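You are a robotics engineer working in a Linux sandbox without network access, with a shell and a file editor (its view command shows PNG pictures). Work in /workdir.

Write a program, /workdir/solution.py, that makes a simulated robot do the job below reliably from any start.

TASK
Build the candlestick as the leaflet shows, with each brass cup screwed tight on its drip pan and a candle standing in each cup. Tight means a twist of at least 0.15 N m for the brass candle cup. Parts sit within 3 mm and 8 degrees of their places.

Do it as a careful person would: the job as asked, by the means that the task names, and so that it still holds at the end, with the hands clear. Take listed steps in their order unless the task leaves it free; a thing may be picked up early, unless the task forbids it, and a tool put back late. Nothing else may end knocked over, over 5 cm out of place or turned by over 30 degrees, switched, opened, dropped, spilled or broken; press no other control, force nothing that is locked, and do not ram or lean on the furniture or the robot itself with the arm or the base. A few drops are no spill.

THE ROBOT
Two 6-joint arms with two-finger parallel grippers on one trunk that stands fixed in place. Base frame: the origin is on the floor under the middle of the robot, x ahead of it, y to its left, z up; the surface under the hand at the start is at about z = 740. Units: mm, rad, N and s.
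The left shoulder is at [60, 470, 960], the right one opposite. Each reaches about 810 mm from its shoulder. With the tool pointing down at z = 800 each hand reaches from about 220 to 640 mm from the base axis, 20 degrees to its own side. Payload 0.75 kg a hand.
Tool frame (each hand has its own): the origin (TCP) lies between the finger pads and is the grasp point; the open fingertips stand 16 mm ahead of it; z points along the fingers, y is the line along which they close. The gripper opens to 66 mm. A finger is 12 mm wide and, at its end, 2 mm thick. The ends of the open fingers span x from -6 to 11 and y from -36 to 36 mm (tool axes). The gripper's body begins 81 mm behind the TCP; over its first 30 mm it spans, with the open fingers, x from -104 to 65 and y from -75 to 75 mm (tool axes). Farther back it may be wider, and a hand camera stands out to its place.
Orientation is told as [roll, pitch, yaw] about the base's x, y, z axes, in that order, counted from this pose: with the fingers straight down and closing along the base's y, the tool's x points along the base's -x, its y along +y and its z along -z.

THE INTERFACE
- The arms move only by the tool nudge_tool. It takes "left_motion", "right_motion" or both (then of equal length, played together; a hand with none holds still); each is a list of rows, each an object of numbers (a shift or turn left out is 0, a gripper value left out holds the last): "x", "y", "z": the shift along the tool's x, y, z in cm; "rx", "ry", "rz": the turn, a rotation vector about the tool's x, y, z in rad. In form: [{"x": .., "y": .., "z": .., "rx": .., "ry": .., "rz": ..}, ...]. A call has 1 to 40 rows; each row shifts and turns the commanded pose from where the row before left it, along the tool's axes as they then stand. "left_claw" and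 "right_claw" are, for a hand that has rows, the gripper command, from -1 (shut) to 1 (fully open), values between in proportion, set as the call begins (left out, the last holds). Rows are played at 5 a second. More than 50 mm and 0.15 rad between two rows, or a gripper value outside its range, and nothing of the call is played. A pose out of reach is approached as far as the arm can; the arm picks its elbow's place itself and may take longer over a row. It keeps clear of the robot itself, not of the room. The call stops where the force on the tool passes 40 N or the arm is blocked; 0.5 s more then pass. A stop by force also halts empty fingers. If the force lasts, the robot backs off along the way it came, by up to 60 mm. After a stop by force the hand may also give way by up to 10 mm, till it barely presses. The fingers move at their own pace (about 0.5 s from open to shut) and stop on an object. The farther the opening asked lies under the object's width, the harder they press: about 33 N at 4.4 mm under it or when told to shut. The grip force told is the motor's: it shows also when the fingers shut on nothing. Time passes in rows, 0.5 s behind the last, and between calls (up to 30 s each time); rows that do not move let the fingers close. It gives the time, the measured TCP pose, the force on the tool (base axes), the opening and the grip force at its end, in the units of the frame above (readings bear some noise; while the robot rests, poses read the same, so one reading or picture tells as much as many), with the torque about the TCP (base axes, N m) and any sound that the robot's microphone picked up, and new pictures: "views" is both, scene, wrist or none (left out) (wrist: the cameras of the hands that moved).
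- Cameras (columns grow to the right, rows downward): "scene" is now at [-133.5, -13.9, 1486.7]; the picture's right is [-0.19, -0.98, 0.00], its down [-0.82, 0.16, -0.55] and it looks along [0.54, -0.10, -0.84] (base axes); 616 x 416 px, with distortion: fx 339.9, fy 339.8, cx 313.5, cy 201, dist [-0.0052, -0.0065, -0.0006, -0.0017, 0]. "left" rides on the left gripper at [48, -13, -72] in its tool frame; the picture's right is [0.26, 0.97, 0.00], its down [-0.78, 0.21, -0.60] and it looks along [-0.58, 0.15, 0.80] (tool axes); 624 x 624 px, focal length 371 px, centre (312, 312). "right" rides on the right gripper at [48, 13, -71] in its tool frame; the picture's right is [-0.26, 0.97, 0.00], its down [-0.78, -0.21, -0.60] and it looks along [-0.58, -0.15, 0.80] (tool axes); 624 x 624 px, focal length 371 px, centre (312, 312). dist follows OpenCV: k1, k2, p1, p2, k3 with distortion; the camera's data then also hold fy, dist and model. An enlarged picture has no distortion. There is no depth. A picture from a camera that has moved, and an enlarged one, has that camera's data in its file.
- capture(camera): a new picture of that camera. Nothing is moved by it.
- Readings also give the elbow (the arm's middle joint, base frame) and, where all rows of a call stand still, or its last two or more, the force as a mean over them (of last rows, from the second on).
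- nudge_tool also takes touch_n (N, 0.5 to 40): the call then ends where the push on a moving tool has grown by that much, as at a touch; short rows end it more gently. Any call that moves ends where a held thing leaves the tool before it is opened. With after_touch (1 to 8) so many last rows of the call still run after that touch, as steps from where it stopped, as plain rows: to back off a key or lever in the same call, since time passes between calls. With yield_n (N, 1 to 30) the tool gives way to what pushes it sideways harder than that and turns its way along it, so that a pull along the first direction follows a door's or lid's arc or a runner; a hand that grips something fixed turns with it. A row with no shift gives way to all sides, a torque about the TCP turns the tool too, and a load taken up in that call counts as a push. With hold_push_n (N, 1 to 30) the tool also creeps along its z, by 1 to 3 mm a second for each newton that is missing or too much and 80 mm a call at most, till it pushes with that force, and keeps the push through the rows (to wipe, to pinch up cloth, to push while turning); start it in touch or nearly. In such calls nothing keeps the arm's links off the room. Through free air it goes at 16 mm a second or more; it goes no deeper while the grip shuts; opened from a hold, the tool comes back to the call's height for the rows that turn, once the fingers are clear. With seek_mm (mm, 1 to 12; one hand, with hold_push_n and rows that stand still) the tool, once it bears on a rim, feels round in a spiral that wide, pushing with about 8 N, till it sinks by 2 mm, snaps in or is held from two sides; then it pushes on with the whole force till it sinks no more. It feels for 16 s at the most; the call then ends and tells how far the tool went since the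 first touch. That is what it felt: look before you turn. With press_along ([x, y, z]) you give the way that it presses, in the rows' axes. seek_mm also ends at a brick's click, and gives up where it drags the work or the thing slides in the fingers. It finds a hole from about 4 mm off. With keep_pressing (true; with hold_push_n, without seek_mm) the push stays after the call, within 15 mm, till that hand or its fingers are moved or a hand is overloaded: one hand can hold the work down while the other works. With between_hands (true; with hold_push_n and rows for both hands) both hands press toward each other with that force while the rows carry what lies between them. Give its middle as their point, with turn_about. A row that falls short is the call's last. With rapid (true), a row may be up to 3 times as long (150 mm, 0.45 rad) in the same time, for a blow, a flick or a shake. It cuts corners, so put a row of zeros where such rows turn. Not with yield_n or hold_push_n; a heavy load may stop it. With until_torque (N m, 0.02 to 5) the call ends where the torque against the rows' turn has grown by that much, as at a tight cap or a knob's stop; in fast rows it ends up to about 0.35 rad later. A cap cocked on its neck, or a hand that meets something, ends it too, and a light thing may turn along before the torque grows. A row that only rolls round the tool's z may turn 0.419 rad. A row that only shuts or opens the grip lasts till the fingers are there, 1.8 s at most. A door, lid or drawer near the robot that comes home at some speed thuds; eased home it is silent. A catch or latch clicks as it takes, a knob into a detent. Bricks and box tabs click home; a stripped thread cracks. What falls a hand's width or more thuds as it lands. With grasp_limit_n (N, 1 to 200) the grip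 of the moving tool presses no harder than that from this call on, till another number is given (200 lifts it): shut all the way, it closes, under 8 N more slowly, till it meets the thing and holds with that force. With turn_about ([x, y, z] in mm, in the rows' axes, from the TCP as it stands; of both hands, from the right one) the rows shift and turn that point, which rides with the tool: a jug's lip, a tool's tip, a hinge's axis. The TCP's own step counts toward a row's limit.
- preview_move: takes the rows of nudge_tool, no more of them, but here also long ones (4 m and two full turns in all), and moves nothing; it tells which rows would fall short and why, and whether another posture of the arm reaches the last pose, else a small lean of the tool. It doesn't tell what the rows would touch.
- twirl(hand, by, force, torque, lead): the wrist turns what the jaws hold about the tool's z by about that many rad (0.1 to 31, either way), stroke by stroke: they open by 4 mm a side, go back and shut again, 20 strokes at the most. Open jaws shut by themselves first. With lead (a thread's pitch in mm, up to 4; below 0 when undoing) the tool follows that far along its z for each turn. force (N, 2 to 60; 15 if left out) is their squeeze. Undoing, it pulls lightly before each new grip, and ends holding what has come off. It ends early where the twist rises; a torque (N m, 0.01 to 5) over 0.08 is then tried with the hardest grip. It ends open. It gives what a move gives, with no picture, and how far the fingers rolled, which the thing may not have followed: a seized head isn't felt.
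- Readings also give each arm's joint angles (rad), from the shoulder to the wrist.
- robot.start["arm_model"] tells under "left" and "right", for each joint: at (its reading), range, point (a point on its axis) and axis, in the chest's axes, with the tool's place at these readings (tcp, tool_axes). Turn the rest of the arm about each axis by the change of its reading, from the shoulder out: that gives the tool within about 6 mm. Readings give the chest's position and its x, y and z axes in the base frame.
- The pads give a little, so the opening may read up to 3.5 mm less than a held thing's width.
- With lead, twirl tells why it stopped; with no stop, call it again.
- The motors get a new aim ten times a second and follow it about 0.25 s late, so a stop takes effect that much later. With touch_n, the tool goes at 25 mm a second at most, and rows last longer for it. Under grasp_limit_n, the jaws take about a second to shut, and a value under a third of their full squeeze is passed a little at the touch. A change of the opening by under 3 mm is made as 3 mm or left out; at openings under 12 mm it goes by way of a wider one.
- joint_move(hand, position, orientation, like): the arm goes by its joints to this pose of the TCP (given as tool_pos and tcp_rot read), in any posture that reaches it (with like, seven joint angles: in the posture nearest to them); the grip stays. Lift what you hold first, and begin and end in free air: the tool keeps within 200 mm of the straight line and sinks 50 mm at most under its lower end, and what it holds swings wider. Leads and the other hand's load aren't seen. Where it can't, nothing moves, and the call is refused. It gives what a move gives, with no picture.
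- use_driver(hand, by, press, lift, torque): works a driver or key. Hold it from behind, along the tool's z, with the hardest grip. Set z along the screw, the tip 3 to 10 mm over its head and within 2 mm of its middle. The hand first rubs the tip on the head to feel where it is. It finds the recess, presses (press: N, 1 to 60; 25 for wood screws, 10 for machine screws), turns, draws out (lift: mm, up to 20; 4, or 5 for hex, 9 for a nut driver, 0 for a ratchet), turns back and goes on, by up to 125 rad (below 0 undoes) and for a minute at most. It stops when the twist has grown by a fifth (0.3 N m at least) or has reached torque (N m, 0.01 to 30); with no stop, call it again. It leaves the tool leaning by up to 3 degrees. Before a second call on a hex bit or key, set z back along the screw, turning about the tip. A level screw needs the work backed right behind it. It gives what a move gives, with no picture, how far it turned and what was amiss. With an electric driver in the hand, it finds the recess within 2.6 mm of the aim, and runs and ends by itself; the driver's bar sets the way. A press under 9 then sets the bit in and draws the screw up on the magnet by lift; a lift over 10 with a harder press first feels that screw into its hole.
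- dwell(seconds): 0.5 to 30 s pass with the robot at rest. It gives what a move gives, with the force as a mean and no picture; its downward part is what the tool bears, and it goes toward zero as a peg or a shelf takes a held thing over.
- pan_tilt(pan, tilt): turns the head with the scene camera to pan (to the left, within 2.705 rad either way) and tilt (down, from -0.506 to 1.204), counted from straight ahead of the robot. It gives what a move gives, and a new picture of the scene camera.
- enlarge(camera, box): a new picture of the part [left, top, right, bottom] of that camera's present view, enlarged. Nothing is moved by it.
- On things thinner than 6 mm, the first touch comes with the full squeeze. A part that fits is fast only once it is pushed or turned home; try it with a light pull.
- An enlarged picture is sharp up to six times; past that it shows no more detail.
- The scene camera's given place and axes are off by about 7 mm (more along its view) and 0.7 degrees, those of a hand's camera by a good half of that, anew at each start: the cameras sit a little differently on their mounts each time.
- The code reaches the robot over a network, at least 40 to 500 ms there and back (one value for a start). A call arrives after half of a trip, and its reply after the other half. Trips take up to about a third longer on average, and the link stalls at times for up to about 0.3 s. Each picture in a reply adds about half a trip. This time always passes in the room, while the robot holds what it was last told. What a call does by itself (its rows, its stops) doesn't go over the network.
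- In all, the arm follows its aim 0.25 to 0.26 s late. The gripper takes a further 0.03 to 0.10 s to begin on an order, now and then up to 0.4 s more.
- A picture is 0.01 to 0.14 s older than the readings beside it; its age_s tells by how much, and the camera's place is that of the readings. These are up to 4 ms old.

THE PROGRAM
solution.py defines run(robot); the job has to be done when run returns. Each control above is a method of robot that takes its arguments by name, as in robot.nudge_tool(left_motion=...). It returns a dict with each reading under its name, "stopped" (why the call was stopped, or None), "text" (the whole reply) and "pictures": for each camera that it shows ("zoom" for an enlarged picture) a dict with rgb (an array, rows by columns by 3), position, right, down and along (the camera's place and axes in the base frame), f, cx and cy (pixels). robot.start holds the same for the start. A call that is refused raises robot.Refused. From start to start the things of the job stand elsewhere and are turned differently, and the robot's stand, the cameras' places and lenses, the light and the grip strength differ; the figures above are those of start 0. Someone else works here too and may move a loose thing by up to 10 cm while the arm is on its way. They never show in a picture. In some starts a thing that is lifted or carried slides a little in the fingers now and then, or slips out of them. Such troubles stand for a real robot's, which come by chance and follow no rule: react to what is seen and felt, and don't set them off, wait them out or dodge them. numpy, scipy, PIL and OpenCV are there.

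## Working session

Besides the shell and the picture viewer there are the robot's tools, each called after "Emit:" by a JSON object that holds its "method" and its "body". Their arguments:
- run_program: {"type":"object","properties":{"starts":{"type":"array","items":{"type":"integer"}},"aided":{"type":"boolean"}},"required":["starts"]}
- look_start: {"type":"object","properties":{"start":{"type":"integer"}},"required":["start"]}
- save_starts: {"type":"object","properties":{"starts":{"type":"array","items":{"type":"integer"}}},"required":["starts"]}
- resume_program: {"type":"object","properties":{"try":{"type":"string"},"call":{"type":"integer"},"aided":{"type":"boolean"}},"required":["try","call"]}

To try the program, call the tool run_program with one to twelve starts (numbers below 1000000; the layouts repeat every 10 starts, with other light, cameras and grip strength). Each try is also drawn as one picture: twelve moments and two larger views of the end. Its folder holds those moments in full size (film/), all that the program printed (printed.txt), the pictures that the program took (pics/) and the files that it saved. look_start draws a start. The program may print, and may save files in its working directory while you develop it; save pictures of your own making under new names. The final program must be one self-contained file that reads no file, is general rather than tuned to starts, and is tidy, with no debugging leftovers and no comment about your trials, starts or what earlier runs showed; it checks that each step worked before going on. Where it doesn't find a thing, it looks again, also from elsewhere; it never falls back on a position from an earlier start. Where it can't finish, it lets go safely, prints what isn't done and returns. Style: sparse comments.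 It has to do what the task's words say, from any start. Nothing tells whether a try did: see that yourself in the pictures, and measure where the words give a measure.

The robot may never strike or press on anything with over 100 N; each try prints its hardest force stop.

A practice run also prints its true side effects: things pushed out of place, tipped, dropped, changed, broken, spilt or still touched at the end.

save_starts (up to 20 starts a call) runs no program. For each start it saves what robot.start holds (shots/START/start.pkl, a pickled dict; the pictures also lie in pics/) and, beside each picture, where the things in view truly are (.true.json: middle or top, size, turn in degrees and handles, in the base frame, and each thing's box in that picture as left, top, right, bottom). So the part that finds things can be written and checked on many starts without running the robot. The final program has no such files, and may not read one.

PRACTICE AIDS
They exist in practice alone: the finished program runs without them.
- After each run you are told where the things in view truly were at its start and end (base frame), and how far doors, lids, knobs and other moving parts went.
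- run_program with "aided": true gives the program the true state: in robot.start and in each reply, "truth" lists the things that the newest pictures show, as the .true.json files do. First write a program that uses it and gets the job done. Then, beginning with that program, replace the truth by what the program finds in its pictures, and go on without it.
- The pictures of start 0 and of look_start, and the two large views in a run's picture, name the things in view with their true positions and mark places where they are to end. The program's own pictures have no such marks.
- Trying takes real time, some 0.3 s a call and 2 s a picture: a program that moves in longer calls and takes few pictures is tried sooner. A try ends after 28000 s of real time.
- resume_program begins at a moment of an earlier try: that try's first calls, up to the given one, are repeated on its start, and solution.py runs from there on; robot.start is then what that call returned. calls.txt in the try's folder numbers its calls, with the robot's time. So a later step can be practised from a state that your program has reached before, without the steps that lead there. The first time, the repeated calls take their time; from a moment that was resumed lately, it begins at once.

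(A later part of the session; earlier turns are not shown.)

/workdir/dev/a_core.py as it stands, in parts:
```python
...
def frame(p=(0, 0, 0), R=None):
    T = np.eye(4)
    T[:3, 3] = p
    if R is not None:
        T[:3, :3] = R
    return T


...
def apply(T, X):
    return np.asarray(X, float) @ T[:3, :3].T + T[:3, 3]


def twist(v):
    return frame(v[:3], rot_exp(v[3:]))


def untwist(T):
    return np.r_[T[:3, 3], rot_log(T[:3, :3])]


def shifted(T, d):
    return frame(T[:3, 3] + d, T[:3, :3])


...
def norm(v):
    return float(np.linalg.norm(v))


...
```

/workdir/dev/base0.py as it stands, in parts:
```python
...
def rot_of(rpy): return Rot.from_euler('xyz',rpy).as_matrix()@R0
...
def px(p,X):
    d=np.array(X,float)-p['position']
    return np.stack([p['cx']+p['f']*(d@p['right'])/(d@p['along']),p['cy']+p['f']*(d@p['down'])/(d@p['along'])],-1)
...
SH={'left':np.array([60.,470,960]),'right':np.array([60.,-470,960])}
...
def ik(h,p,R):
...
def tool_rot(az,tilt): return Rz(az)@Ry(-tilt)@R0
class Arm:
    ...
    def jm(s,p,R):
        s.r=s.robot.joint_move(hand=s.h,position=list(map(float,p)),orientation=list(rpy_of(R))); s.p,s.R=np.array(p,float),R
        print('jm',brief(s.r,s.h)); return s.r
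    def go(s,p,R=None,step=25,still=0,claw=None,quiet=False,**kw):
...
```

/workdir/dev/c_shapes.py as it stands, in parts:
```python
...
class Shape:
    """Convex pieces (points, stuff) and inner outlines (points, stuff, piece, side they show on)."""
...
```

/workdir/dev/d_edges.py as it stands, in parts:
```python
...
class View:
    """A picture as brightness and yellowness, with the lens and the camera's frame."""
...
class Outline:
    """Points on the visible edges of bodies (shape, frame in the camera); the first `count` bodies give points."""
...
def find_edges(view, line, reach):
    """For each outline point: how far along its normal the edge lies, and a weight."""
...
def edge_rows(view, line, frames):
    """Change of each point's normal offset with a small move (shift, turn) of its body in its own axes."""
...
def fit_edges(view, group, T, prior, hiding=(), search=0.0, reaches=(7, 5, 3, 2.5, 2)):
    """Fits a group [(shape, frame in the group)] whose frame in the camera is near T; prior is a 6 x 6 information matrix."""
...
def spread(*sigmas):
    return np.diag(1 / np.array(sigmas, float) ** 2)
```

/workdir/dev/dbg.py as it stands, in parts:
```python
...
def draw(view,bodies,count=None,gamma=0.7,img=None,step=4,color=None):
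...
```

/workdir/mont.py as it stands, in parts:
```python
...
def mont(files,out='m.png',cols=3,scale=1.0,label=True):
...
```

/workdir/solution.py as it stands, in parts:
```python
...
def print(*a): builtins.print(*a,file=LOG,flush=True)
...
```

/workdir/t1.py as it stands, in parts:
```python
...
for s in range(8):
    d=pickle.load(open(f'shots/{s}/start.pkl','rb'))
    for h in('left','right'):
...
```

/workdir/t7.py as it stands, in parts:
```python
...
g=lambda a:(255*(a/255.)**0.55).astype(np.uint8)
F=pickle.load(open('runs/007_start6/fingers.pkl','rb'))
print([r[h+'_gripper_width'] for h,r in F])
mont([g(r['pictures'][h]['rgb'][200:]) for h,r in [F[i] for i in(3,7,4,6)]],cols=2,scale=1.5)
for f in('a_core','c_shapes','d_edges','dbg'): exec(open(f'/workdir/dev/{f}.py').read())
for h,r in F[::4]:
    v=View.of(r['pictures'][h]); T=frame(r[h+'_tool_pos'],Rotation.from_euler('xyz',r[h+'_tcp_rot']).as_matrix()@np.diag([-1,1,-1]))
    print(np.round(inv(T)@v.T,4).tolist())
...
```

View /workdir/m.png

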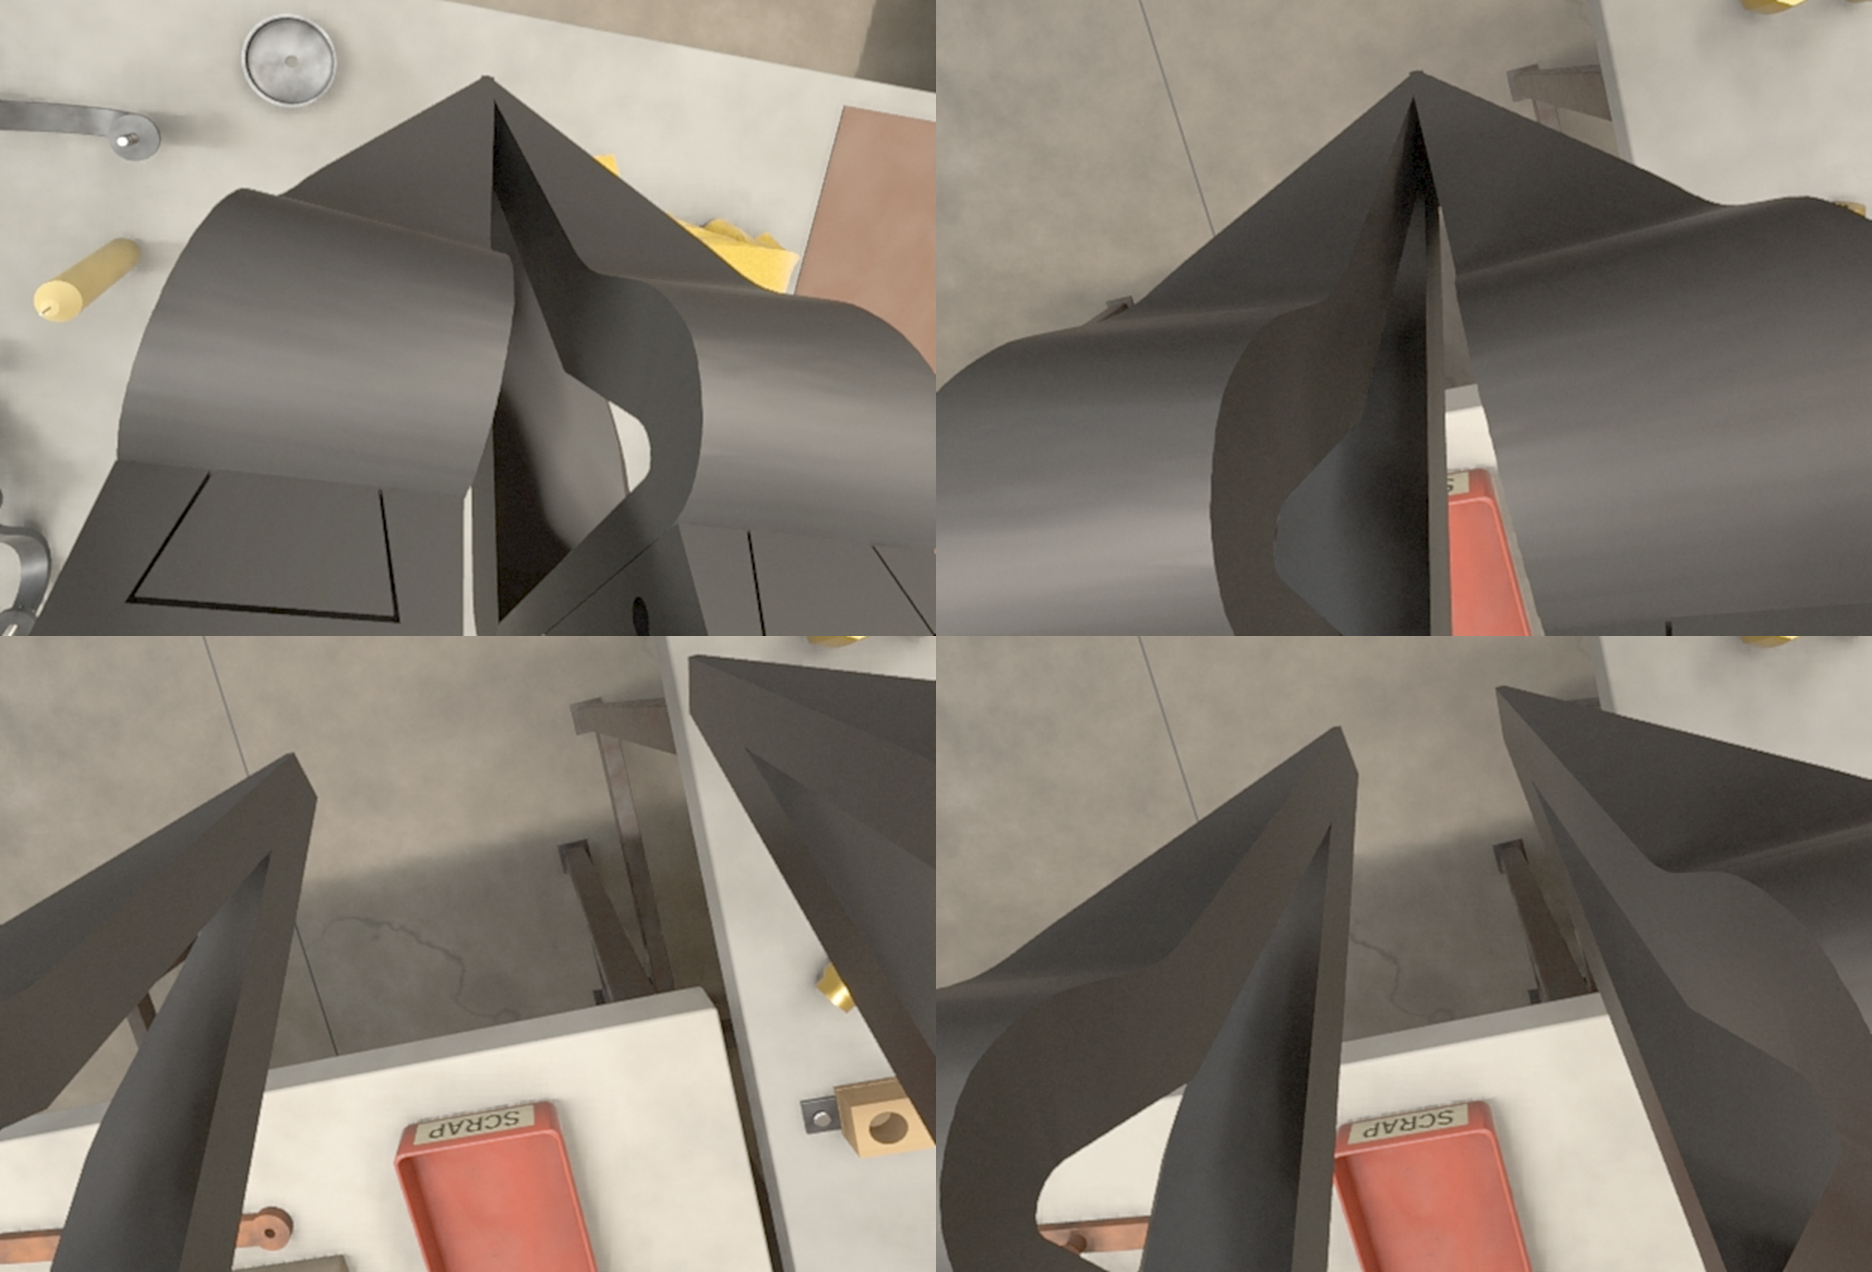

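```bash
cd /workdir && cat > t8.py <<'E'
for f in('a_core','c_shapes','d_edges','dbg'): exec(open(f'/workdir/dev/{f}.py').read())
from scipy.optimize import least_squares
MT={'left':np.array([[0.2552, -0.776, -0.5768, 47.3378], [0.9669, 0.2053, 0.1516, -11.7374], [0.0007, -0.5964, 0.8027, -72.1594], [0.0, 0.0, 0.0, 1.0]]),
'right':np.array([[-0.2574, -0.7753, -0.5767, 47.9799], [0.9663, -0.2059, -0.1545, 11.9711], [0.001, -0.597, 0.8022, -72.6248], [0.0, 0.0, 0.0, 1.0]])}
def m(k,u,v): return ((u-936*(k%2))/1.5,200+(v-636*(k//2))/1.5)
L=lambda k,u,v:(u-624*k,v-624)
# (hand,width,side,uv)
P=dict(
A=[('right',66,-1,m(2,293,753)),('right',26,-1,m(3,1340,727)),('right',66,1,m(2,689,657)),('right',26,1,m(3,1497,687)),('left',66,1,L(0,439,903)),('left',66,-1,L(0,200,845)),('left',26,1,L(2,1620,886))],
B=[('right',66,-1,m(2,317,797)),('right',26,-1,m(3,1358,775)),('right',66,1,m(2,690,713)),('right',26,1,m(3,1504,738)),('left',66,1,L(0,423,930)),('left',26,1,L(2,1608,916))],
C=[('right',66,-1,m(2,270,852)),('right',26,-1,m(3,1331,823)),('right',66,1,m(2,745,748)),('right',26,1,m(3,1534,780)),('left',66,1,L(0,452,959))],
D=[('right',26,-1,m(3,1165,960)),('right',26,1,m(3,1660,870)),('right',0,-1,m(1,1330,300)),('left',0,1,m(0,590,270)),('left',26,-1,L(2,1466,969)),('left',46,-1,L(1,755,952))],
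F=[('right',26,-1,m(3,975,985)),('right',0,-1,m(1,1115,315)),('right',0,1,m(1,1715,204)),('left',0,1,m(0,775,290)),('left',26,1,L(2,1795,1027))],
G=[('left',0,1,m(0,678,523)),('left',0,-1,m(0,465,497))],
H=[('left',0,1,m(0,499,621)),('left',26,1,L(2,1655,1268)),('left',26,-1,L(2,1405,1250))],
I=[('left',0,1,m(0,565,371)),('right',26,1,m(3,1690,1008)),('right',26,-1,m(3,1185,1083)),('left',26,1,L(2,1716,1085))])
def res(x):
    out=[]
    for i,(n,o) in enumerate(P.items()):
        for h,w,s,uv in o:
            X=x[6+3*i:9+3*i]*[1,s,1]+[0,s*w/2,0]; T=shifted(MT[h],x[:3] if h=='left' else x[3:6]); Q=apply(inv(T),X)
            out+=list((311.5+371.1*Q[:2]/Q[2]-uv)*(1 if i<3 else .2))
    return np.r_[out,x[:6]/4,(x[6:9]-[6,0,16])*1,(x[9:12]-[-6,0,16])*1]
s=least_squares(res,np.zeros(6+3*len(P)),loss='soft_l1'); print(s.x[:6]); print(dict(zip(P,s.x[6:].reshape(-1,3)))); print(s.fun)
E
python3 t8.py
```

```text
[ 1.62 -3.63 -1.56 -2.27 -3.15  6.55]
{'A': array([ 5.02,  0.22, 15.89]), 'B': array([-4.93,  0.1 , 15.98]), 'C': array([-1.48,  2.04, -1.46]), 'D': array([ 14.83,   6.05, -37.73]), 'F': array([ 16.55,  22.93, -37.45]), 'G': array([ 15.71,   6.74, -59.33]), 'H': array([-22.82,   6.66, -57.43]), 'I': array([  7.45,   5.93, -43.8 ])}
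[-0.41 -0.35 -0.87 -0.65  0.41  0.17 -0.43  0.82 -0.43 -0.72  0.    0.22 -0.26  0.3   0.03  0.14 -0.25 -0.84  0.21  0.28  0.68  1.76 -0.01 -0.31 -0.69 -0.66  1.02 -2.07 -0.5  -0.08  0.65  0.24 -0.55
 -0.07  0.23  1.55  0.41  0.2  -0.22  0.45 -1.3  -0.24  0.85 -0.21 -0.22 -0.1   1.13  0.24  0.35 -0.82 -0.01  0.32  0.22  0.26 -1.19 -0.6   8.12  0.47  0.   -0.04 -0.    0.04 -0.39  4.35  0.22 -0.47
 -0.06 -0.69  1.5   0.02 -0.24  0.33  0.66 -0.24  0.25  0.    0.41 -0.91 -0.39 -0.57 -0.79  1.64 -0.98  0.22 -0.11  1.07  0.1  -0.02]
```

```bash
cd /workdir && cat > tm3.py <<'E'
for f in('a_core','c_shapes','d_edges','dbg'): exec(open(f'/workdir/dev/{f}.py').read())
R0=np.diag([-1.,1,-1])
def tool(r,h): return frame(r[h+'_tool_pos'],Rotation.from_euler('xyz',r[h+'_tcp_rot']).as_matrix()@R0)
def sect(x0,x1,y0,y1,z,x2=None,x3=None): return [[x0,y0,z],[x1,y0,z],[x1 if x2 is None else x2,y1,z],[x0 if x3 is None else x3,y1,z]]
def blades(p,w):
    b=np.array(sect(-p[0],p[0],0,p[1],16)+sect(p[2],p[3],p[4],p[5],-38,p[6]))
    return Shape([(b*[1,s,1]+[0,s*w/2,0],BLACK) for s in(1,-1)])
def roots(w):
    b=np.array(sect(-21,16,5,25,-36.5)+sect(-23,22,5,29,-40)+sect(-25,26,5,32,-48)+sect(-28,17,5,34,-60))
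    c=np.array(sect(-28,17,5,34,-60)+sect(-30,15,5,34,-78))
    return Shape([(x*[1,s,1]+[0,s*w/2,0],BLACK) for s in(1,-1) for x in(b,c)])
G=[]
F=pickle.load(open('runs/007_start6/fingers.pkl','rb'))
for hh in HANDS:
    o=[(View.of(r['pictures'][h]),r[h+'_gripper_width']) for h,r in F if h==hh]; r=[r for h,r in F if h==hh][0]
    G.append([o,inv(o[0][0].T)@tool(r,hh)])
for s in range(20):
    r=pickle.load(open(f'shots/{s}/start.pkl','rb'))
    for h in HANDS:
        v=View.of(r['pictures'][h]); G.append([[(v,r[h+'_gripper_width'])],inv(v.T)@tool(r,h)])
p=np.array([5,2,-20,14.8,6,23,16.5])
for g in G:
    v,w=g[0][0]; g.append(g[1].copy())
    best=None
    for dz in(-8,0,8):
        f=fit_edges(v,[(blades(p,w),np.eye(4))],shifted(g[1],[0,0,dz]),spread(6,6,6,.007,.007,.007),hiding=[(roots(w),shifted(g[1],[0,0,dz]))],search=30,reaches=(16,10,6,4,3))
        if best is None or f.share>best.share: best=f
    g[1]=best.T
for reach in(6,4,3,3,2,2,2):
    A=[];b=[];n=len(G)
    for i,(o,T,T0) in enumerate(G):
        for v,w in o:
            sh=blades(p,w); L=Outline(v,[(sh,T),(roots(w),T)],1,4); off,wt=find_edges(v,L,reach); J=edge_rows(v,L,[T])
            Jp=np.zeros((len(off),len(p)))
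            for k in range(len(p)):
                dV=blades(p+np.eye(len(p))[k]*.01,w).V-sh.V; Jp[:,k]=(J[:,:3]*(dV[L.a]*(1-L.mix)+dV[L.b]*L.mix)).sum(1)/.01
            M=np.zeros((len(off),6*n)); M[:,6*i:6*i+6]=J; wt=np.sqrt(wt)/(1+(off/(reach*.5))**2)
            A.append(np.c_[M,Jp]*wt[:,None]);b.append(off*wt)
        M=np.zeros((6,6*n+len(p))); W=1/np.array([4,4,4,.005,.005,.005]); M[:,6*i:6*i+6]=np.diag(W); A.append(M); b.append(-W*untwist(inv(T0)@T))
    A=np.vstack(A);b=np.concatenate(b)
    x=np.linalg.solve(A.T@A+np.eye(A.shape[1])*.01,A.T@b)
    for i,g in enumerate(G): g[1]=g[1]@twist(x[6*i:6*i+6])
    p+=x[6*n:]
print(p)
E=np.array([untwist(g[2]@inv(g[1]))*[1,1,1,57.3,57.3,57.3] for g in G]); print(E[:12]); print(E.mean(0),E.std(0))
ims=[]
for i,j in((0,0),(0,2),(1,1),(1,3),(2,0),(5,0)):
    v,w=G[i][0][j]; T=G[i][1]; im=draw(v,[(blades(p,w),T),(roots(w),T)],1); ims.append(draw(v,[(roots(w),T)],img=im,color=(0,200,255))[200:])
mont(ims,cols=3)
E
python3 tm3.py
```

```text
[  4.12   0.86 -22.57  14.8    4.84  22.98  15.44]
[[ -3.2    0.9   -5.82  -0.1    0.09  -0.04]
 [ -2.35   1.13   3.87   0.28  -0.03   0.03]
 [ -0.8    7.14   9.72   0.02  -0.96   0.54]
 [ -3.51   6.74 -11.79   0.05   0.18   0.15]
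 [ -0.74   4.88  -2.96   0.38   0.33   0.06]
 [  6.13   1.06   4.79   0.01   0.61  -0.23]
 [ -7.22   3.39  -6.67  -0.18  -0.03   0.03]
 [ -3.23   7.58   4.85   0.03   0.05   0.31]
 [  0.33   1.03  -1.25   0.11  -0.08  -0.42]
 [  0.55   3.02   2.38   0.44   0.07  -0.16]
 [ -1.99   8.25  -6.13  -0.2   -0.43  -0.09]
 [ -3.8    3.59  -2.26   0.06  -0.1    0.23]]
[-0.44  4.34 -0.46  0.03 -0.03  0.06] [2.99 2.21 5.18 0.22 0.49 0.4 ]
```

View /workdir/m.png

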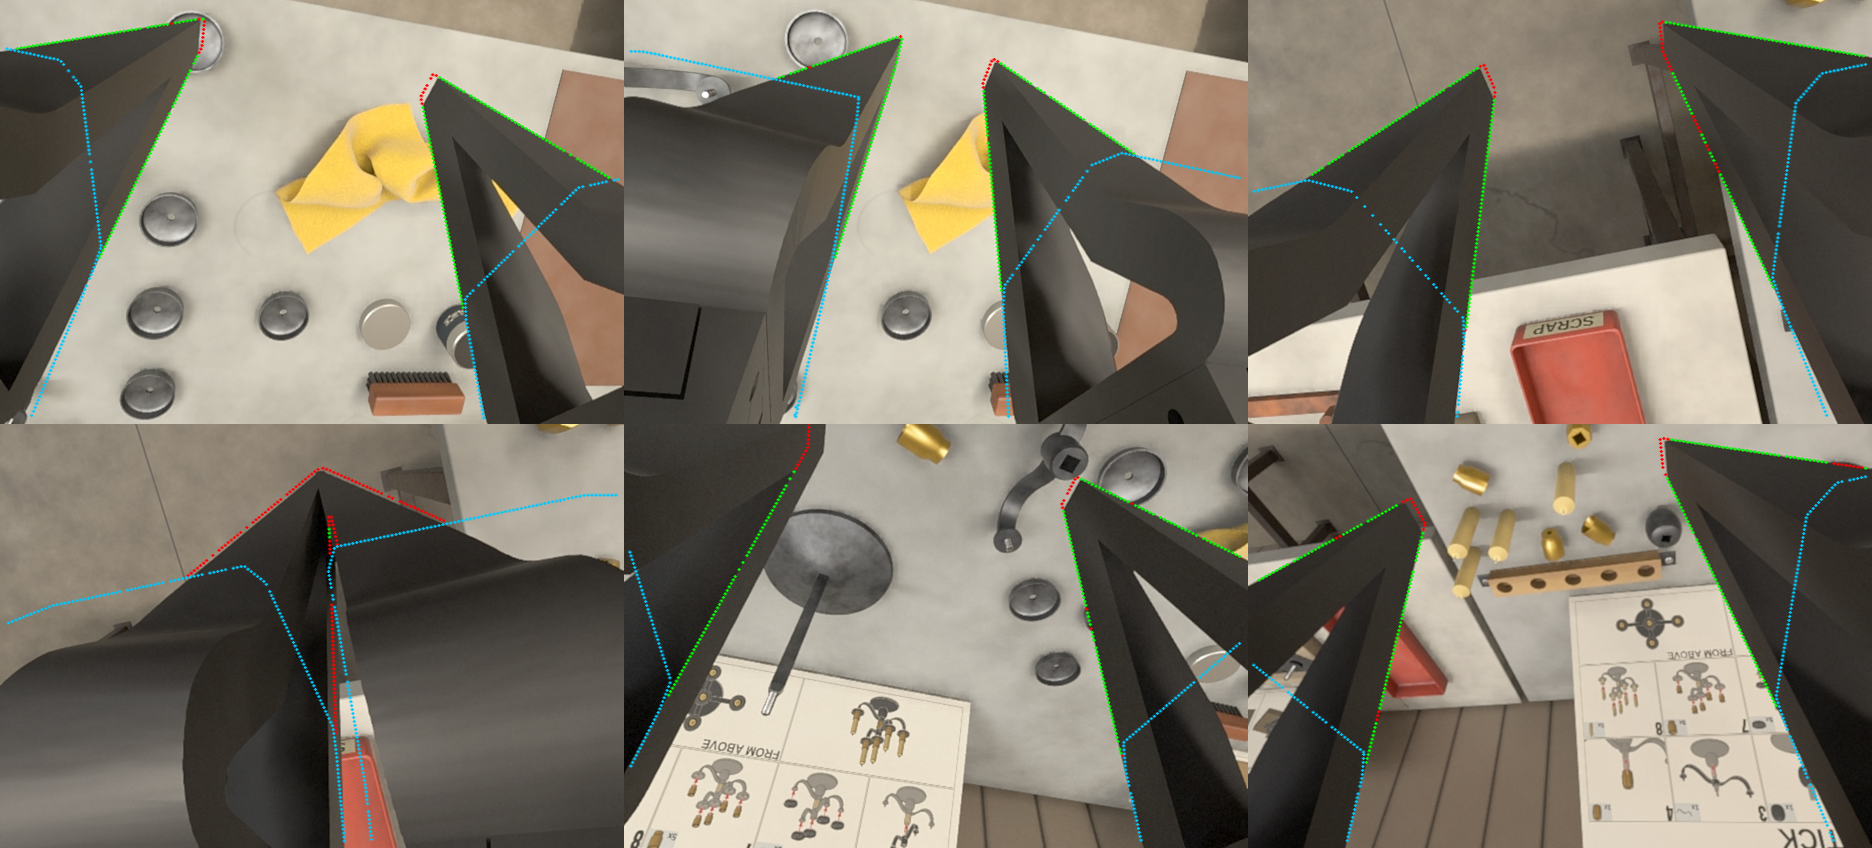

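```bash
cd /workdir && python3 - <<'E'
s=open('tm3.py').read()
s=s.replace("sect(-p[0],p[0],0,p[1],16)","sect(-p[0],p[0],p[7],p[1],16)").replace("p=np.array([5,2,-20,14.8,6,23,16.5])","p=np.array([5,1.5,-22.5,14.8,4.8,23,15.5,0.2])")
s=s.replace("for reach in(6,4,3,3,2,2,2):","for reach in(12,12,9,9,6,6,4,3,3,2,2,2):").replace("wt=np.sqrt(wt)/(1+(off/(reach*.5))**2)","wt=np.sqrt(wt)/(1+(off/(reach*.5))**2)*np.where(L.X[:,2]>15.9,3,1)")
s=s.replace("W*untwist(inv(T0)@T))","W*(untwist(inv(T0)@T)+[0,4,0,0,0,0]))")
s=s.replace("sect(-21,16,5,25,-36.5)+sect(-23,22,5,29,-40)+sect(-25,26,5,32,-48)+sect(-28,17,5,34,-60)","sect(-21,15,5,24,-36.5)+sect(-23,17.5,5,26,-40)+sect(-25,20.5,5,29,-47)+sect(-27,20,5.5,30,-54)+sect(-28,16.5,6,31,-60)").replace("sect(-28,17,5,34,-60)+sect(-30,15,5,34,-78)","sect(-28,16.5,6,31,-60)+sect(-30,15,6,31,-78)")
open('tm3.py','w').write(s)
E
python3 tm3.py
```

```text
[  4.97   1.52 -23.67  18.73   4.93  23.55  16.33  -0.08]
[[-3.33 -1.38 -2.26 -0.26  0.2  -0.07]
 [-2.12 -1.14  7.38  0.15 -0.13  0.08]
 [-4.9   6.71  5.81 -0.13  0.1  -0.11]
 [-3.47  4.43 -8.36 -0.07  0.16  0.18]
 [-0.94  2.58  0.6   0.31  0.49  0.07]
 [ 6.28 -1.06  8.14 -0.02  0.45 -0.27]
 [-2.12  4.7  10.72 -0.18  0.23 -0.18]
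 [-3.14  5.15  8.33 -0.12 -0.01  0.32]
 [ 0.11 -1.29  2.25 -0.02  0.07 -0.43]
 [ 0.74  0.73  5.87  0.36 -0.06 -0.15]
 [ 1.77  4.48  4.65 -0.09 -1.17  0.88]
 [-3.64  1.31  1.24 -0.02 -0.18  0.24]]
[-0.53  2.57  2.3  -0.02  0.    0.  ] [2.7  2.27 4.57 0.28 0.3  0.29]
```

View /workdir/m.png

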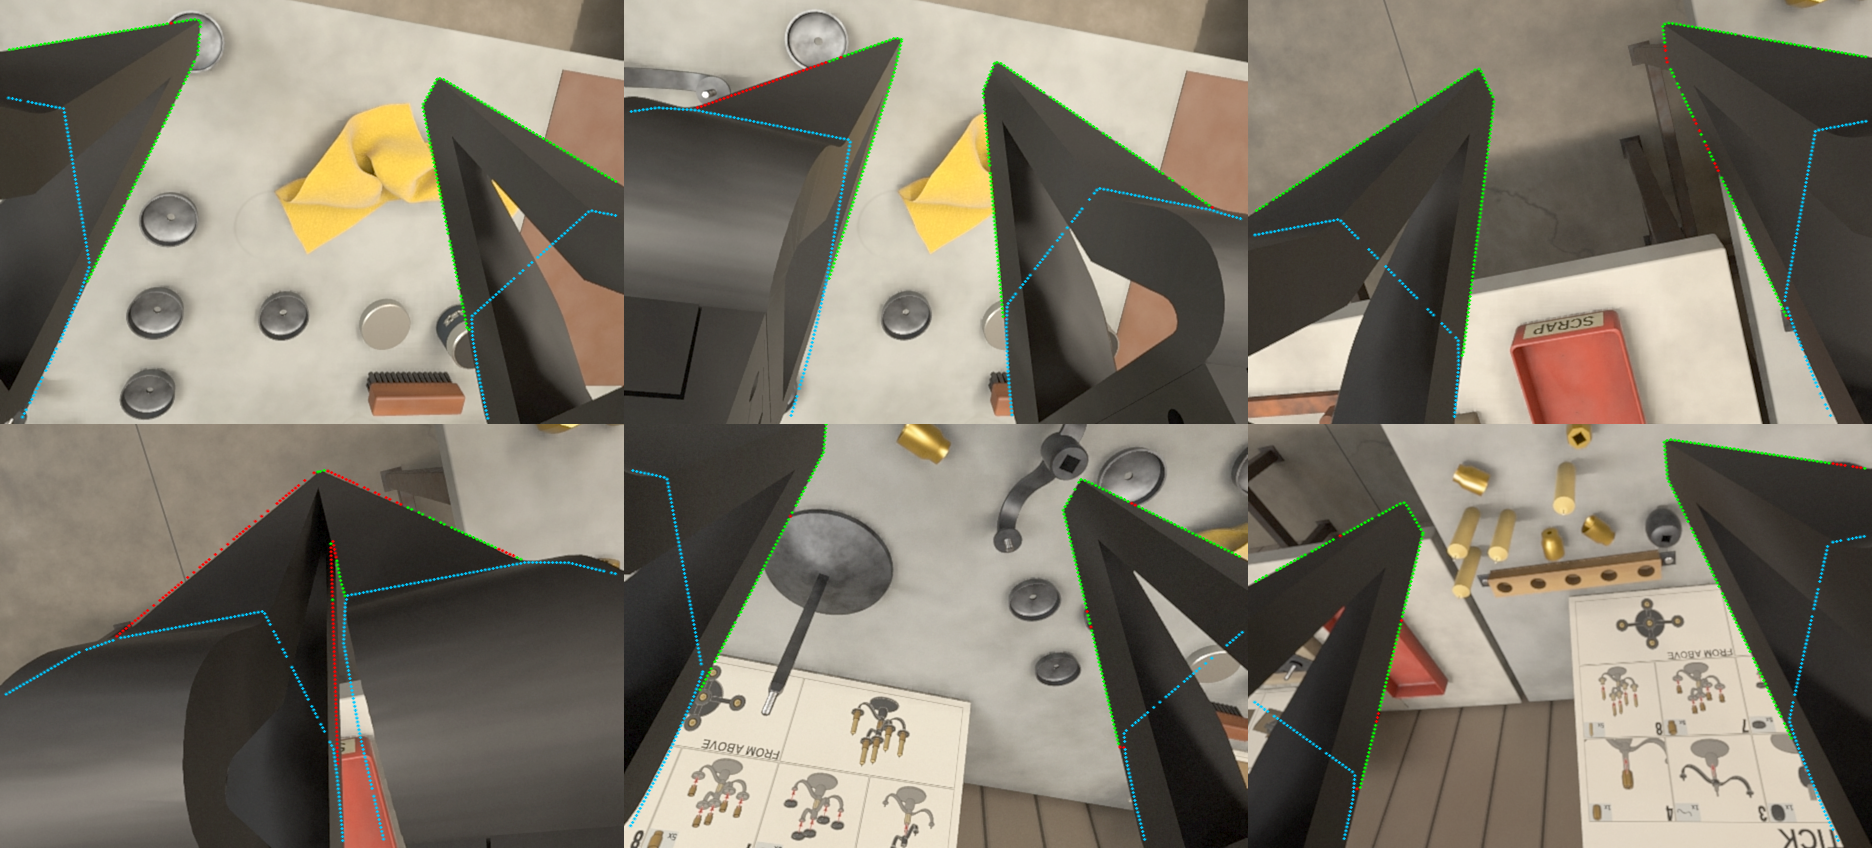

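```bash
cd /workdir && cat dev/base0.py > solution.py && cat >> solution.py <<'E'
import builtins
LOG=open('log.txt','w')
def print(*a): builtins.print(*a,file=LOG,flush=True)
def run(robot):
    A={h:Arm(robot,h) for h in('left','right')}
    A['left'].jm([280,500,1060],R0);A['right'].jm([280,-500,1060],R0)
    r=robot.pan_tilt(pan=0,tilt=0.88); T=r['truth']
    def near(n,P): return min((t for t in T if n in t['name']),key=lambda t:np.hypot(t['centre'][0]-P[0],t['centre'][1]-P[1]))
    out=[]
    def look(h,name,Xf,size,tilts,dist=190,daz=0,zmin=880):
        for tilt in tilts:
            X=Xf()
            az=np.arctan2(X[1]-SH[h][1],X[0]-60)+daz
            R=tool_rot(az,tilt); s=1 if h=='right' else -1
            d=R@np.array([-0.25,-0.07*s,1]); d/=np.linalg.norm(d)
            P=X-d*dist-R@np.array([48,13*s,-72.])
            P[2]=max(P[2],zmin)
            if ik(h,P,R) is None: print('no',name); continue
            a=A[h]; a.go([a.p[0],a.p[1],1000]); a.go([P[0],P[1],1000],R); r=a.go(P+[0,0,15],still=2,views='both'); p=r['pictures'][h]
            T[:]=[t for t in T if 'foot' not in t['name']]+[t for t in r['truth'] if 'foot' in t['name']]
            X=Xf()
            c=px(p,X); w=size*371/np.linalg.norm(X-p['position'])/2+35
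            z=robot.enlarge(camera=h,box=[int(max(0,c[0]-w)),int(max(0,c[1]-w)),int(min(623,c[0]+w)),int(min(623,c[1]+w))])['pictures']['zoom']
            out.append((name,X,h,r,z))
    C=lambda n,P,d=(0,0,0): lambda:np.array(near(n,P)['centre'])+d
    look('right','foot',C('foot',(0,0),(0,0,65)),30,[1.3,0.7],190,zmin=915)
    look('right','foot2',C('foot',(0,0),(0,0,-10)),190,[1.2],330,zmin=900)
    look('right','long',C('long',(0,0)),260,[0.2],330,daz=-0.7)
    A['right'].go([300,-300,1020]);A['right'].jm([280,-500,1060],R0)
    look('left','pan',C('pan',(512,287)),52,[1.1],230)
    look('left','short',C('short',(0,0)),190,[1.0,0.5],260)
    look('left','shub',C('short',(0,0),(0,0,10)),40,[0.9],200)
    look('left','send',C('short',(0,0),(25,77,15)),40,[0.9],200)
    look('left','cup',C('cup',(0,0)),36,[0.9],190,daz=0.5)
    look('left','cup',C('cup',(0,0)),36,[0.9],190,daz=-0.5)
    pickle.dump(out,open('close.pkl','wb'))
E
```

```text
(no output)
```

Emit:
{"method": "run_program", "body": {"starts": [4], "aided": true}}

```text
start 4: the program crashed; ended at 49 s after 37 calls; force stops 0; side effects: none; picture: runs/008_start4/film.png
truly, at the start (base frame, mm): candlestick foot middle [487.0, -15.0, 819.0], turned -88.0 degrees; iron ball middle [376.0, -31.0, 760.0], turned 141.0 degrees; long candle arm middle [307.0, -26.0, 769.0], turned -88.0 degrees; brass spacer middle [467.0, -115.0, 757.0], turned 50.0 degrees; short candle arm middle [628.0, 161.0, 767.0], turned 72.0 degrees; drip pan middle [608.0, 334.0, 745.0], turned 48.0 degrees; beeswax candle middle [501.0, 83.0, 779.0], turned -56.0 degrees; drip pan middle [537.0, 190.0, 745.0], turned -22.0 degrees; beeswax candle middle [714.0, -303.0, 779.0], turned 37.0 degrees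; drip pan middle [512.0, 287.0, 745.0], turned -112.0 degrees; beeswax candle middle [600.0, -63.0, 779.0], turned 20.0 degrees; drip pan middle [289.0, 168.0, 745.0], turned -140.0 degrees; beeswax candle middle [390.0, -296.0, 779.0], turned 152.0 degrees; drip pan middle [381.0, 299.0, 745.0], turned -38.0 degrees; beeswax candle middle [287.0, -277.0, 779.0], turned -40.0 degrees; brass candle cup middle [373.0, 117.0, 753.0], turned -45.0 degrees
truly, at the end (base frame, mm): candlestick foot middle [487.0, -15.0, 819.0], turned -88.0 degrees; iron ball middle [376.0, -31.0, 760.0], turned 141.0 degrees; long candle arm middle [307.0, -26.0, 769.0], turned -88.0 degrees; brass spacer middle [467.0, -115.0, 757.0], turned 50.0 degrees; short candle arm middle [628.0, 161.0, 767.0], turned 72.0 degrees; beeswax candle middle [501.0, 83.0, 779.0], turned -56.0 degrees; drip pan middle [537.0, 190.0, 745.0], turned -22.0 degrees; beeswax candle middle [714.0, -303.0, 779.0], turned 37.0 degrees; drip pan middle [512.0, 287.0, 745.0], turned -112.0 degrees; beeswax candle middle [600.0, -63.0, 779.0], turned 20.0 degrees; drip pan middle [289.0, 168.0, 745.0], turned -140.0 degrees; beeswax candle middle [390.0, -296.0, 779.0], turned 152.0 degrees; drip pan middle [381.0, 299.0, 745.0], turned -38.0 degrees; beeswax candle middle [287.0, -277.0, 779.0], turned -40.0 degrees; brass candle cup middle [373.0, 117.0, 753.0], turned -45.0 degrees; brass candle cup middle [540.0, -140.0, 753.0], turned -56.0 degrees
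Traceback (most recent call last):
  File "solution.py", line 84, in run
    look('left','shub',C('short',(0,0),(0,0,10)),40,[0.9],200)
    ~~~~^^^^^^^^^^^^^^^^^^^^^^^^^^^^^^^^^^^^^^^^^^^^^^^^^^^^^^
  File "solution.py", line 75, in look
    z=robot.enlarge(camera=h,box=[int(max(0,c[0]-w)),int(max(0,c[1]-w)),int(min(623,c[0]+w)),int(min(623,c[1]+w))])['pictures']['zoom']
      ~~~~~~~~~~~~~^^^^^^^^^^^^^^^^^^^^^^^^^^^^^^^^^^^^^^^^^^^^^^^^^^^^^^^^^^^^^^^^^^^^^^^^^^^^^^^^^^^^^^^^^^^^^^^^
Refused: -40 is not a number from 0 to 624
```

```bash
cd /workdir && tail -8 runs/008_start4/log.txt | cut -c1-220; sed -i 's/            z=robot.enlarge(camera=h/            pickle.dump(out,open("close.pkl","wb"))\n            if min(c)<0 or max(c)>620: print("out of view",name,c); continue\n            z=robot.enlarge(camera=h/' solution.py; ls runs/008_start4/pics | head -40
```

```text
go [ 485.9  233.  1000. ] t39.0 p[466.9, 252.9, 992.3] r[-0.005, -1.009, -0.478] F[-7.2, 2.4, -1.2] T[-0.05, -0.25, 0.08] w66.0 g0.1 None
go [485.9 233.  895. ] t39.8 p[466.6, 251.5, 989.3] r[-0.005, -1.002, -0.48] F[-5.4, 4.2, 1.8] T[0.06, 0.25, -0.17] w66.0 g0.1 None
go [ 485.9  233.  1000. ] t40.7 p[466.8, 251.4, 989.5] r[-0.005, -1.003, -0.48] F[-5.7, 1.6, -1.4] T[0.0, -0.16, 0.1] w66.0 g0.0 None
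go [ 538.6  204.4 1000. ] t41.5 p[466.9, 251.3, 989.7] r[-0.005, -1.003, -0.48] F[-5.0, 1.8, 0.0] T[0.0, -0.15, 0.02] w66.0 g0.1 None
go [538.6 204.4 932.5] t43.3 p[493.8, 235.8, 932.7] r[0.002, -0.995, -0.485] F[-7.3, 2.9, 1.9] T[0.07, 0.27, -0.01] w66.0 g0.1 None
go [ 538.6  204.4 1000. ] t44.9 p[471.4, 247.5, 983.7] r[-0.006, -0.993, -0.485] F[8.2, -4.1, -1.9] T[-0.11, -0.27, 0.02] w66.0 g0.1 None
go [ 543.9  206.1 1000. ] t46.5 p[474.4, 249.9, 999.1] r[-0.009, -1.405, -0.475] F[1.3, -1.3, 4.0] T[0.08, 0.14, -0.05] w66.0 g0.0 None
go [543.9 206.1 895. ] t48.5 p[517.2, 227.8, 901.1] r[0.005, -1.393, -0.487] F[-6.5, 3.4, 4.2] T[0.13, 0.28, -0.03] w66.0 g0.0 None
000_left.json
000_left.png
000_right.json
000_right.png
000_scene.json
000_scene.png
003_scene.json
003_scene.png
007_right.json
007_right.png
007_scene.json
007_scene.png
008_zoom.json
008_zoom.png
011_right.json
011_right.png
011_scene.json
011_scene.png
012_zoom.json
012_zoom.png
015_right.json
015_right.png
015_scene.json
015_scene.png
016_zoom.json
016_zoom.png
019_right.json
019_right.png
019_scene.json
019_scene.png
020_zoom.json
020_zoom.png
026_left.json
026_left.png
026_scene.json
026_scene.png
027_zoom.json
027_zoom.png
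030_left.json
030_left.png
```

```bash
cd /workdir && cat runs/008_start4/log.txt | cut -c1-100; cut -c1-400 runs/008_start4/calls.txt | tail -15; ls runs/008_start4
```

```text
jm t2.1 p[282.0, 499.7, 1056.3] r[-0.004, 0.023, 0.001] F[7.0, -0.4, 3.5] T[0.03, 0.28, 0.0] w66.0 g
jm t3.7 p[283.5, -499.5, 1055.9] r[0.006, 0.014, 0.005] F[7.9, -0.8, 2.4] T[-0.07, -0.3, 0.01] w66.0
go [ 280. -500. 1000.] t6.1 p[279.9, -499.9, 1001.0] r[0.004, 0.004, 0.004] F[1.0, 0.3, 4.8] T[0.0, 
go [ 413.7  -93.3 1000. ] t10.4 p[411.4, -97.9, 990.5] r[0.0, -1.271, 0.81] F[-5.1, -5.7, 1.8] T[-0.
go [413.7 -93.3 930.9] t12.0 p[414.2, -93.0, 928.8] r[-0.002, -1.291, 0.817] F[1.8, 1.9, 3.4] T[-0.2
go [ 413.7  -93.3 1000. ] t13.4 p[412.4, -95.0, 973.3] r[0.004, -1.25, 0.813] F[0.8, -0.9, -7.6] T[0
go [ 438.8  -66.5 1000. ] t15.1 p[436.7, -70.5, 991.6] r[-0.003, -0.688, 0.815] F[-5.9, -8.0, -2.6] 
go [438.8 -66.5 985.9] t16.3 p[438.9, -67.8, 983.5] r[-0.005, -0.691, 0.817] F[1.5, 0.5, 4.0] T[-0.1
go [ 438.8  -66.5 1000. ] t17.3 p[437.8, -68.8, 984.8] r[-0.006, -0.672, 0.817] F[-4.6, -6.5, -3.5] 
go [ 314.5 -185.2 1000. ] t18.8 p[366.4, -137.8, 985.0] r[0.0, -0.954, 0.817] F[6.1, 7.8, 0.3] T[-0.
go [ 314.5 -185.2  915. ] t19.6 p[364.9, -139.0, 982.1] r[-0.002, -0.955, 0.819] F[5.6, 6.8, -1.0] T
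go [ 314.5 -185.2 1000. ] t21.3 p[374.6, -125.8, 1056.3] r[0.0, -0.949, 0.818] F[0.0, 1.8, -6.5] T[0
go [ 228.5  -45.8 1000. ] t23.8 p[296.3, 0.3, 1061.4] r[-0.084, -0.075, 0.415] F[-2.7, -8.1, -1.9] T
go [ 228.5  -45.8 1020.2] t24.6 p[295.9, 0.7, 1063.9] r[-0.078, -0.079, 0.415] F[-2.9, -6.2, -0.7] T
go [ 300. -300. 1020.] t27.6 p[379.1, -245.3, 1076.2] r[-0.077, -0.054, 0.41] F[8.6, 7.5, 5.3] T[-0.
jm t29.3 p[282.1, -499.5, 1055.9] r[0.003, 0.023, 0.004] F[7.7, -1.5, 3.9] T[-0.01, 0.21, -0.05] w66
go [ 280.  500. 1000.] t30.5 p[279.0, 500.1, 1001.3] r[-0.002, 0.004, 0.004] F[1.3, 0.8, 3.9] T[-0.0
go [ 383.4  336.3 1000. ] t33.1 p[383.2, 337.9, 999.9] r[-0.002, -1.094, -0.379] F[1.1, 1.0, 4.4] T[
go [383.4 336.3 895. ] t35.1 p[383.4, 336.7, 895.0] r[0.007, -1.096, -0.388] F[1.9, -1.6, 5.7] T[0.1
go [ 383.4  336.3 1000. ] t37.0 p[379.9, 337.4, 986.0] r[0.009, -1.066, -0.391] F[-0.2, -1.3, -7.2] 
go [ 485.9  233.  1000. ] t39.0 p[466.9, 252.9, 992.3] r[-0.005, -1.009, -0.478] F[-7.2, 2.4, -1.2] 
go [485.9 233.  895. ] t39.8 p[466.6, 251.5, 989.3] r[-0.005, -1.002, -0.48] F[-5.4, 4.2, 1.8] T[0.0
go [ 485.9  233.  1000. ] t40.7 p[466.8, 251.4, 989.5] r[-0.005, -1.003, -0.48] F[-5.7, 1.6, -1.4] T
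go [ 538.6  204.4 1000. ] t41.5 p[466.9, 251.3, 989.7] r[-0.005, -1.003, -0.48] F[-5.0, 1.8, 0.0] T[
go [538.6 204.4 932.5] t43.3 p[493.8, 235.8, 932.7] r[0.002, -0.995, -0.485] F[-7.3, 2.9, 1.9] T[0.0
go [ 538.6  204.4 1000. ] t44.9 p[471.4, 247.5, 983.7] r[-0.006, -0.993, -0.485] F[8.2, -4.1, -1.9] 
go [ 543.9  206.1 1000. ] t46.5 p[474.4, 249.9, 999.1] r[-0.009, -1.405, -0.475] F[1.3, -1.3, 4.0] T
go [543.9 206.1 895. ] t48.5 p[517.2, 227.8, 901.1] r[0.005, -1.393, -0.487] F[-6.5, 3.4, 4.2] T[0.1
22 30.5 s nudge_tool
23 33.1 s nudge_tool
24 35.1 s nudge_tool
25 35.4 s enlarge
26 37.0 s nudge_tool
27 39.0 s nudge_tool
28 39.8 s nudge_tool
29 39.9 s enlarge
30 40.7 s nudge_tool
31 41.5 s nudge_tool
32 43.3 s nudge_tool
33 43.4 s enlarge
34 44.9 s nudge_tool
35 46.5 s nudge_tool
36 48.5 s nudge_tool
calls.txt
film
film.png
log.txt
pics
printed.txt
solution.py
```

```bash
cd /workdir && cat > t9.py <<'E'
exec(open('dev/base0.py').read())
import re
np.set_printoptions(suppress=True,precision=3,linewidth=200)
for i,l in enumerate(open('runs/008_start4/log.txt')):
    p,r=[eval(x) for x in re.search(r' p(\[.*?\]) r(\[.*?\])',l).groups()]
    h='right' if 1<=i<16 else 'left'
    print(i,h,p,ik(h,p,rot_of(r)))
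E
python3 t9.py; cat runs/008_start4/printed.txt | head; python3 - <<'E'
import pickle
for c in pickle.load(open('/workdir/runs/008_start4/close.pkl','rb')) if False else []: pass
E
```

```text
0 left [282.0, 499.7, 1056.3] [-0.134 -0.433  0.     2.008  0.001  1.59  -0.133]
1 right [283.5, -499.5, 1055.9] [-0.135 -0.434  0.     2.01   0.004  1.58  -0.14 ]
2 right [279.9, -499.9, 1001.0] [-0.138 -0.434  0.     2.194  0.003  1.386 -0.143]
3 right [411.4, -97.9, 990.5] [ 0.816  0.127  0.     2.175 -3.127  0.432  3.13 ]
4 right [414.2, -93.0, 928.8] [ 0.818  0.312  0.     2.203 -3.137  0.665  3.139]
5 right [412.4, -95.0, 973.3] [ 0.816  0.17   0.     2.173  3.139  0.451 -3.138]
6 right [436.7, -70.5, 991.6] [ 0.816  0.261  0.     1.608 -0.007  0.584  0.006]
7 right [438.9, -67.8, 983.5] [ 0.817  0.279  0.     1.611 -0.009  0.56   0.008]
8 right [437.8, -68.8, 984.8] [ 0.818  0.28   0.     1.597 -0.012  0.593  0.01 ]
9 right [366.4, -137.8, 985.0] [ 0.831 -0.076  0.     2.222 -0.258  0.044  0.265]
10 right [364.9, -139.0, 982.1] [ 0.832 -0.076  0.     2.234 -0.407  0.032  0.415]
11 right [374.6, -125.8, 1056.3] [ 0.837 -0.137  0.     2.022 -0.051  0.309  0.059]
12 right [296.3, 0.3, 1061.4] None
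13 right [295.9, 0.7, 1063.9] None
14 right [379.1, -245.3, 1076.2] [ 0.659  0.081  0.     1.419 -0.088  1.608  0.246]
15 right [282.1, -499.5, 1055.9] [-0.132 -0.433  0.     2.009 -0.     1.589 -0.136]
16 left [279.0, 500.1, 1001.3] [-0.138 -0.438  0.     2.196  0.001  1.388 -0.134]
17 left [383.2, 337.9, 999.9] [ 0.395 -0.462  0.     2.61  -3.02   0.101  3.028]
18 left [383.4, 336.7, 895.0] [ 0.402 -0.026  0.     2.757 -3.111  0.685  3.124]
19 left [379.9, 337.4, 986.0] [ 0.405 -0.438  0.     2.629 -2.956  0.117  2.964]
20 left [466.9, 252.9, 992.3] [ 0.494 -0.063  0.     2.214 -2.705  0.02   2.713]
21 left [466.6, 251.5, 989.3] [ 0.497 -0.056  0.     2.213 -2.628  0.019  2.637]
22 left [466.8, 251.4, 989.5] [ 0.497 -0.056  0.     2.212 -2.648  0.02   2.658]
23 left [466.9, 251.3, 989.7] [ 0.497 -0.056  0.     2.211 -2.623  0.019  2.633]
24 left [493.8, 235.8, 932.7] [ 0.501  0.158  0.     2.166 -3.052  0.178  3.063]
25 left [471.4, 247.5, 983.7] [ 0.498 -0.027  0.     2.194 -2.894  0.019  2.901]
26 left [474.4, 249.9, 999.1] [ 0.491  0.045  0.     2.373 -3.13   0.682  3.136]
27 left [517.2, 227.8, 901.1] [ 0.49   0.451  0.     2.221 -3.131  0.923  3.136]
Traceback (most recent call last):
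  File "solution.py", line 84, in run
    look('left','shub',C('short',(0,0),(0,0,10)),40,[0.9],200)
    ~~~~^^^^^^^^^^^^^^^^^^^^^^^^^^^^^^^^^^^^^^^^^^^^^^^^^^^^^^
  File "solution.py", line 75, in look
    z=robot.enlarge(camera=h,box=[int(max(0,c[0]-w)),int(max(0,c[1]-w)),int(min(623,c[0]+w)),int(min(623,c[1]+w))])['pictures']['zoom']
```

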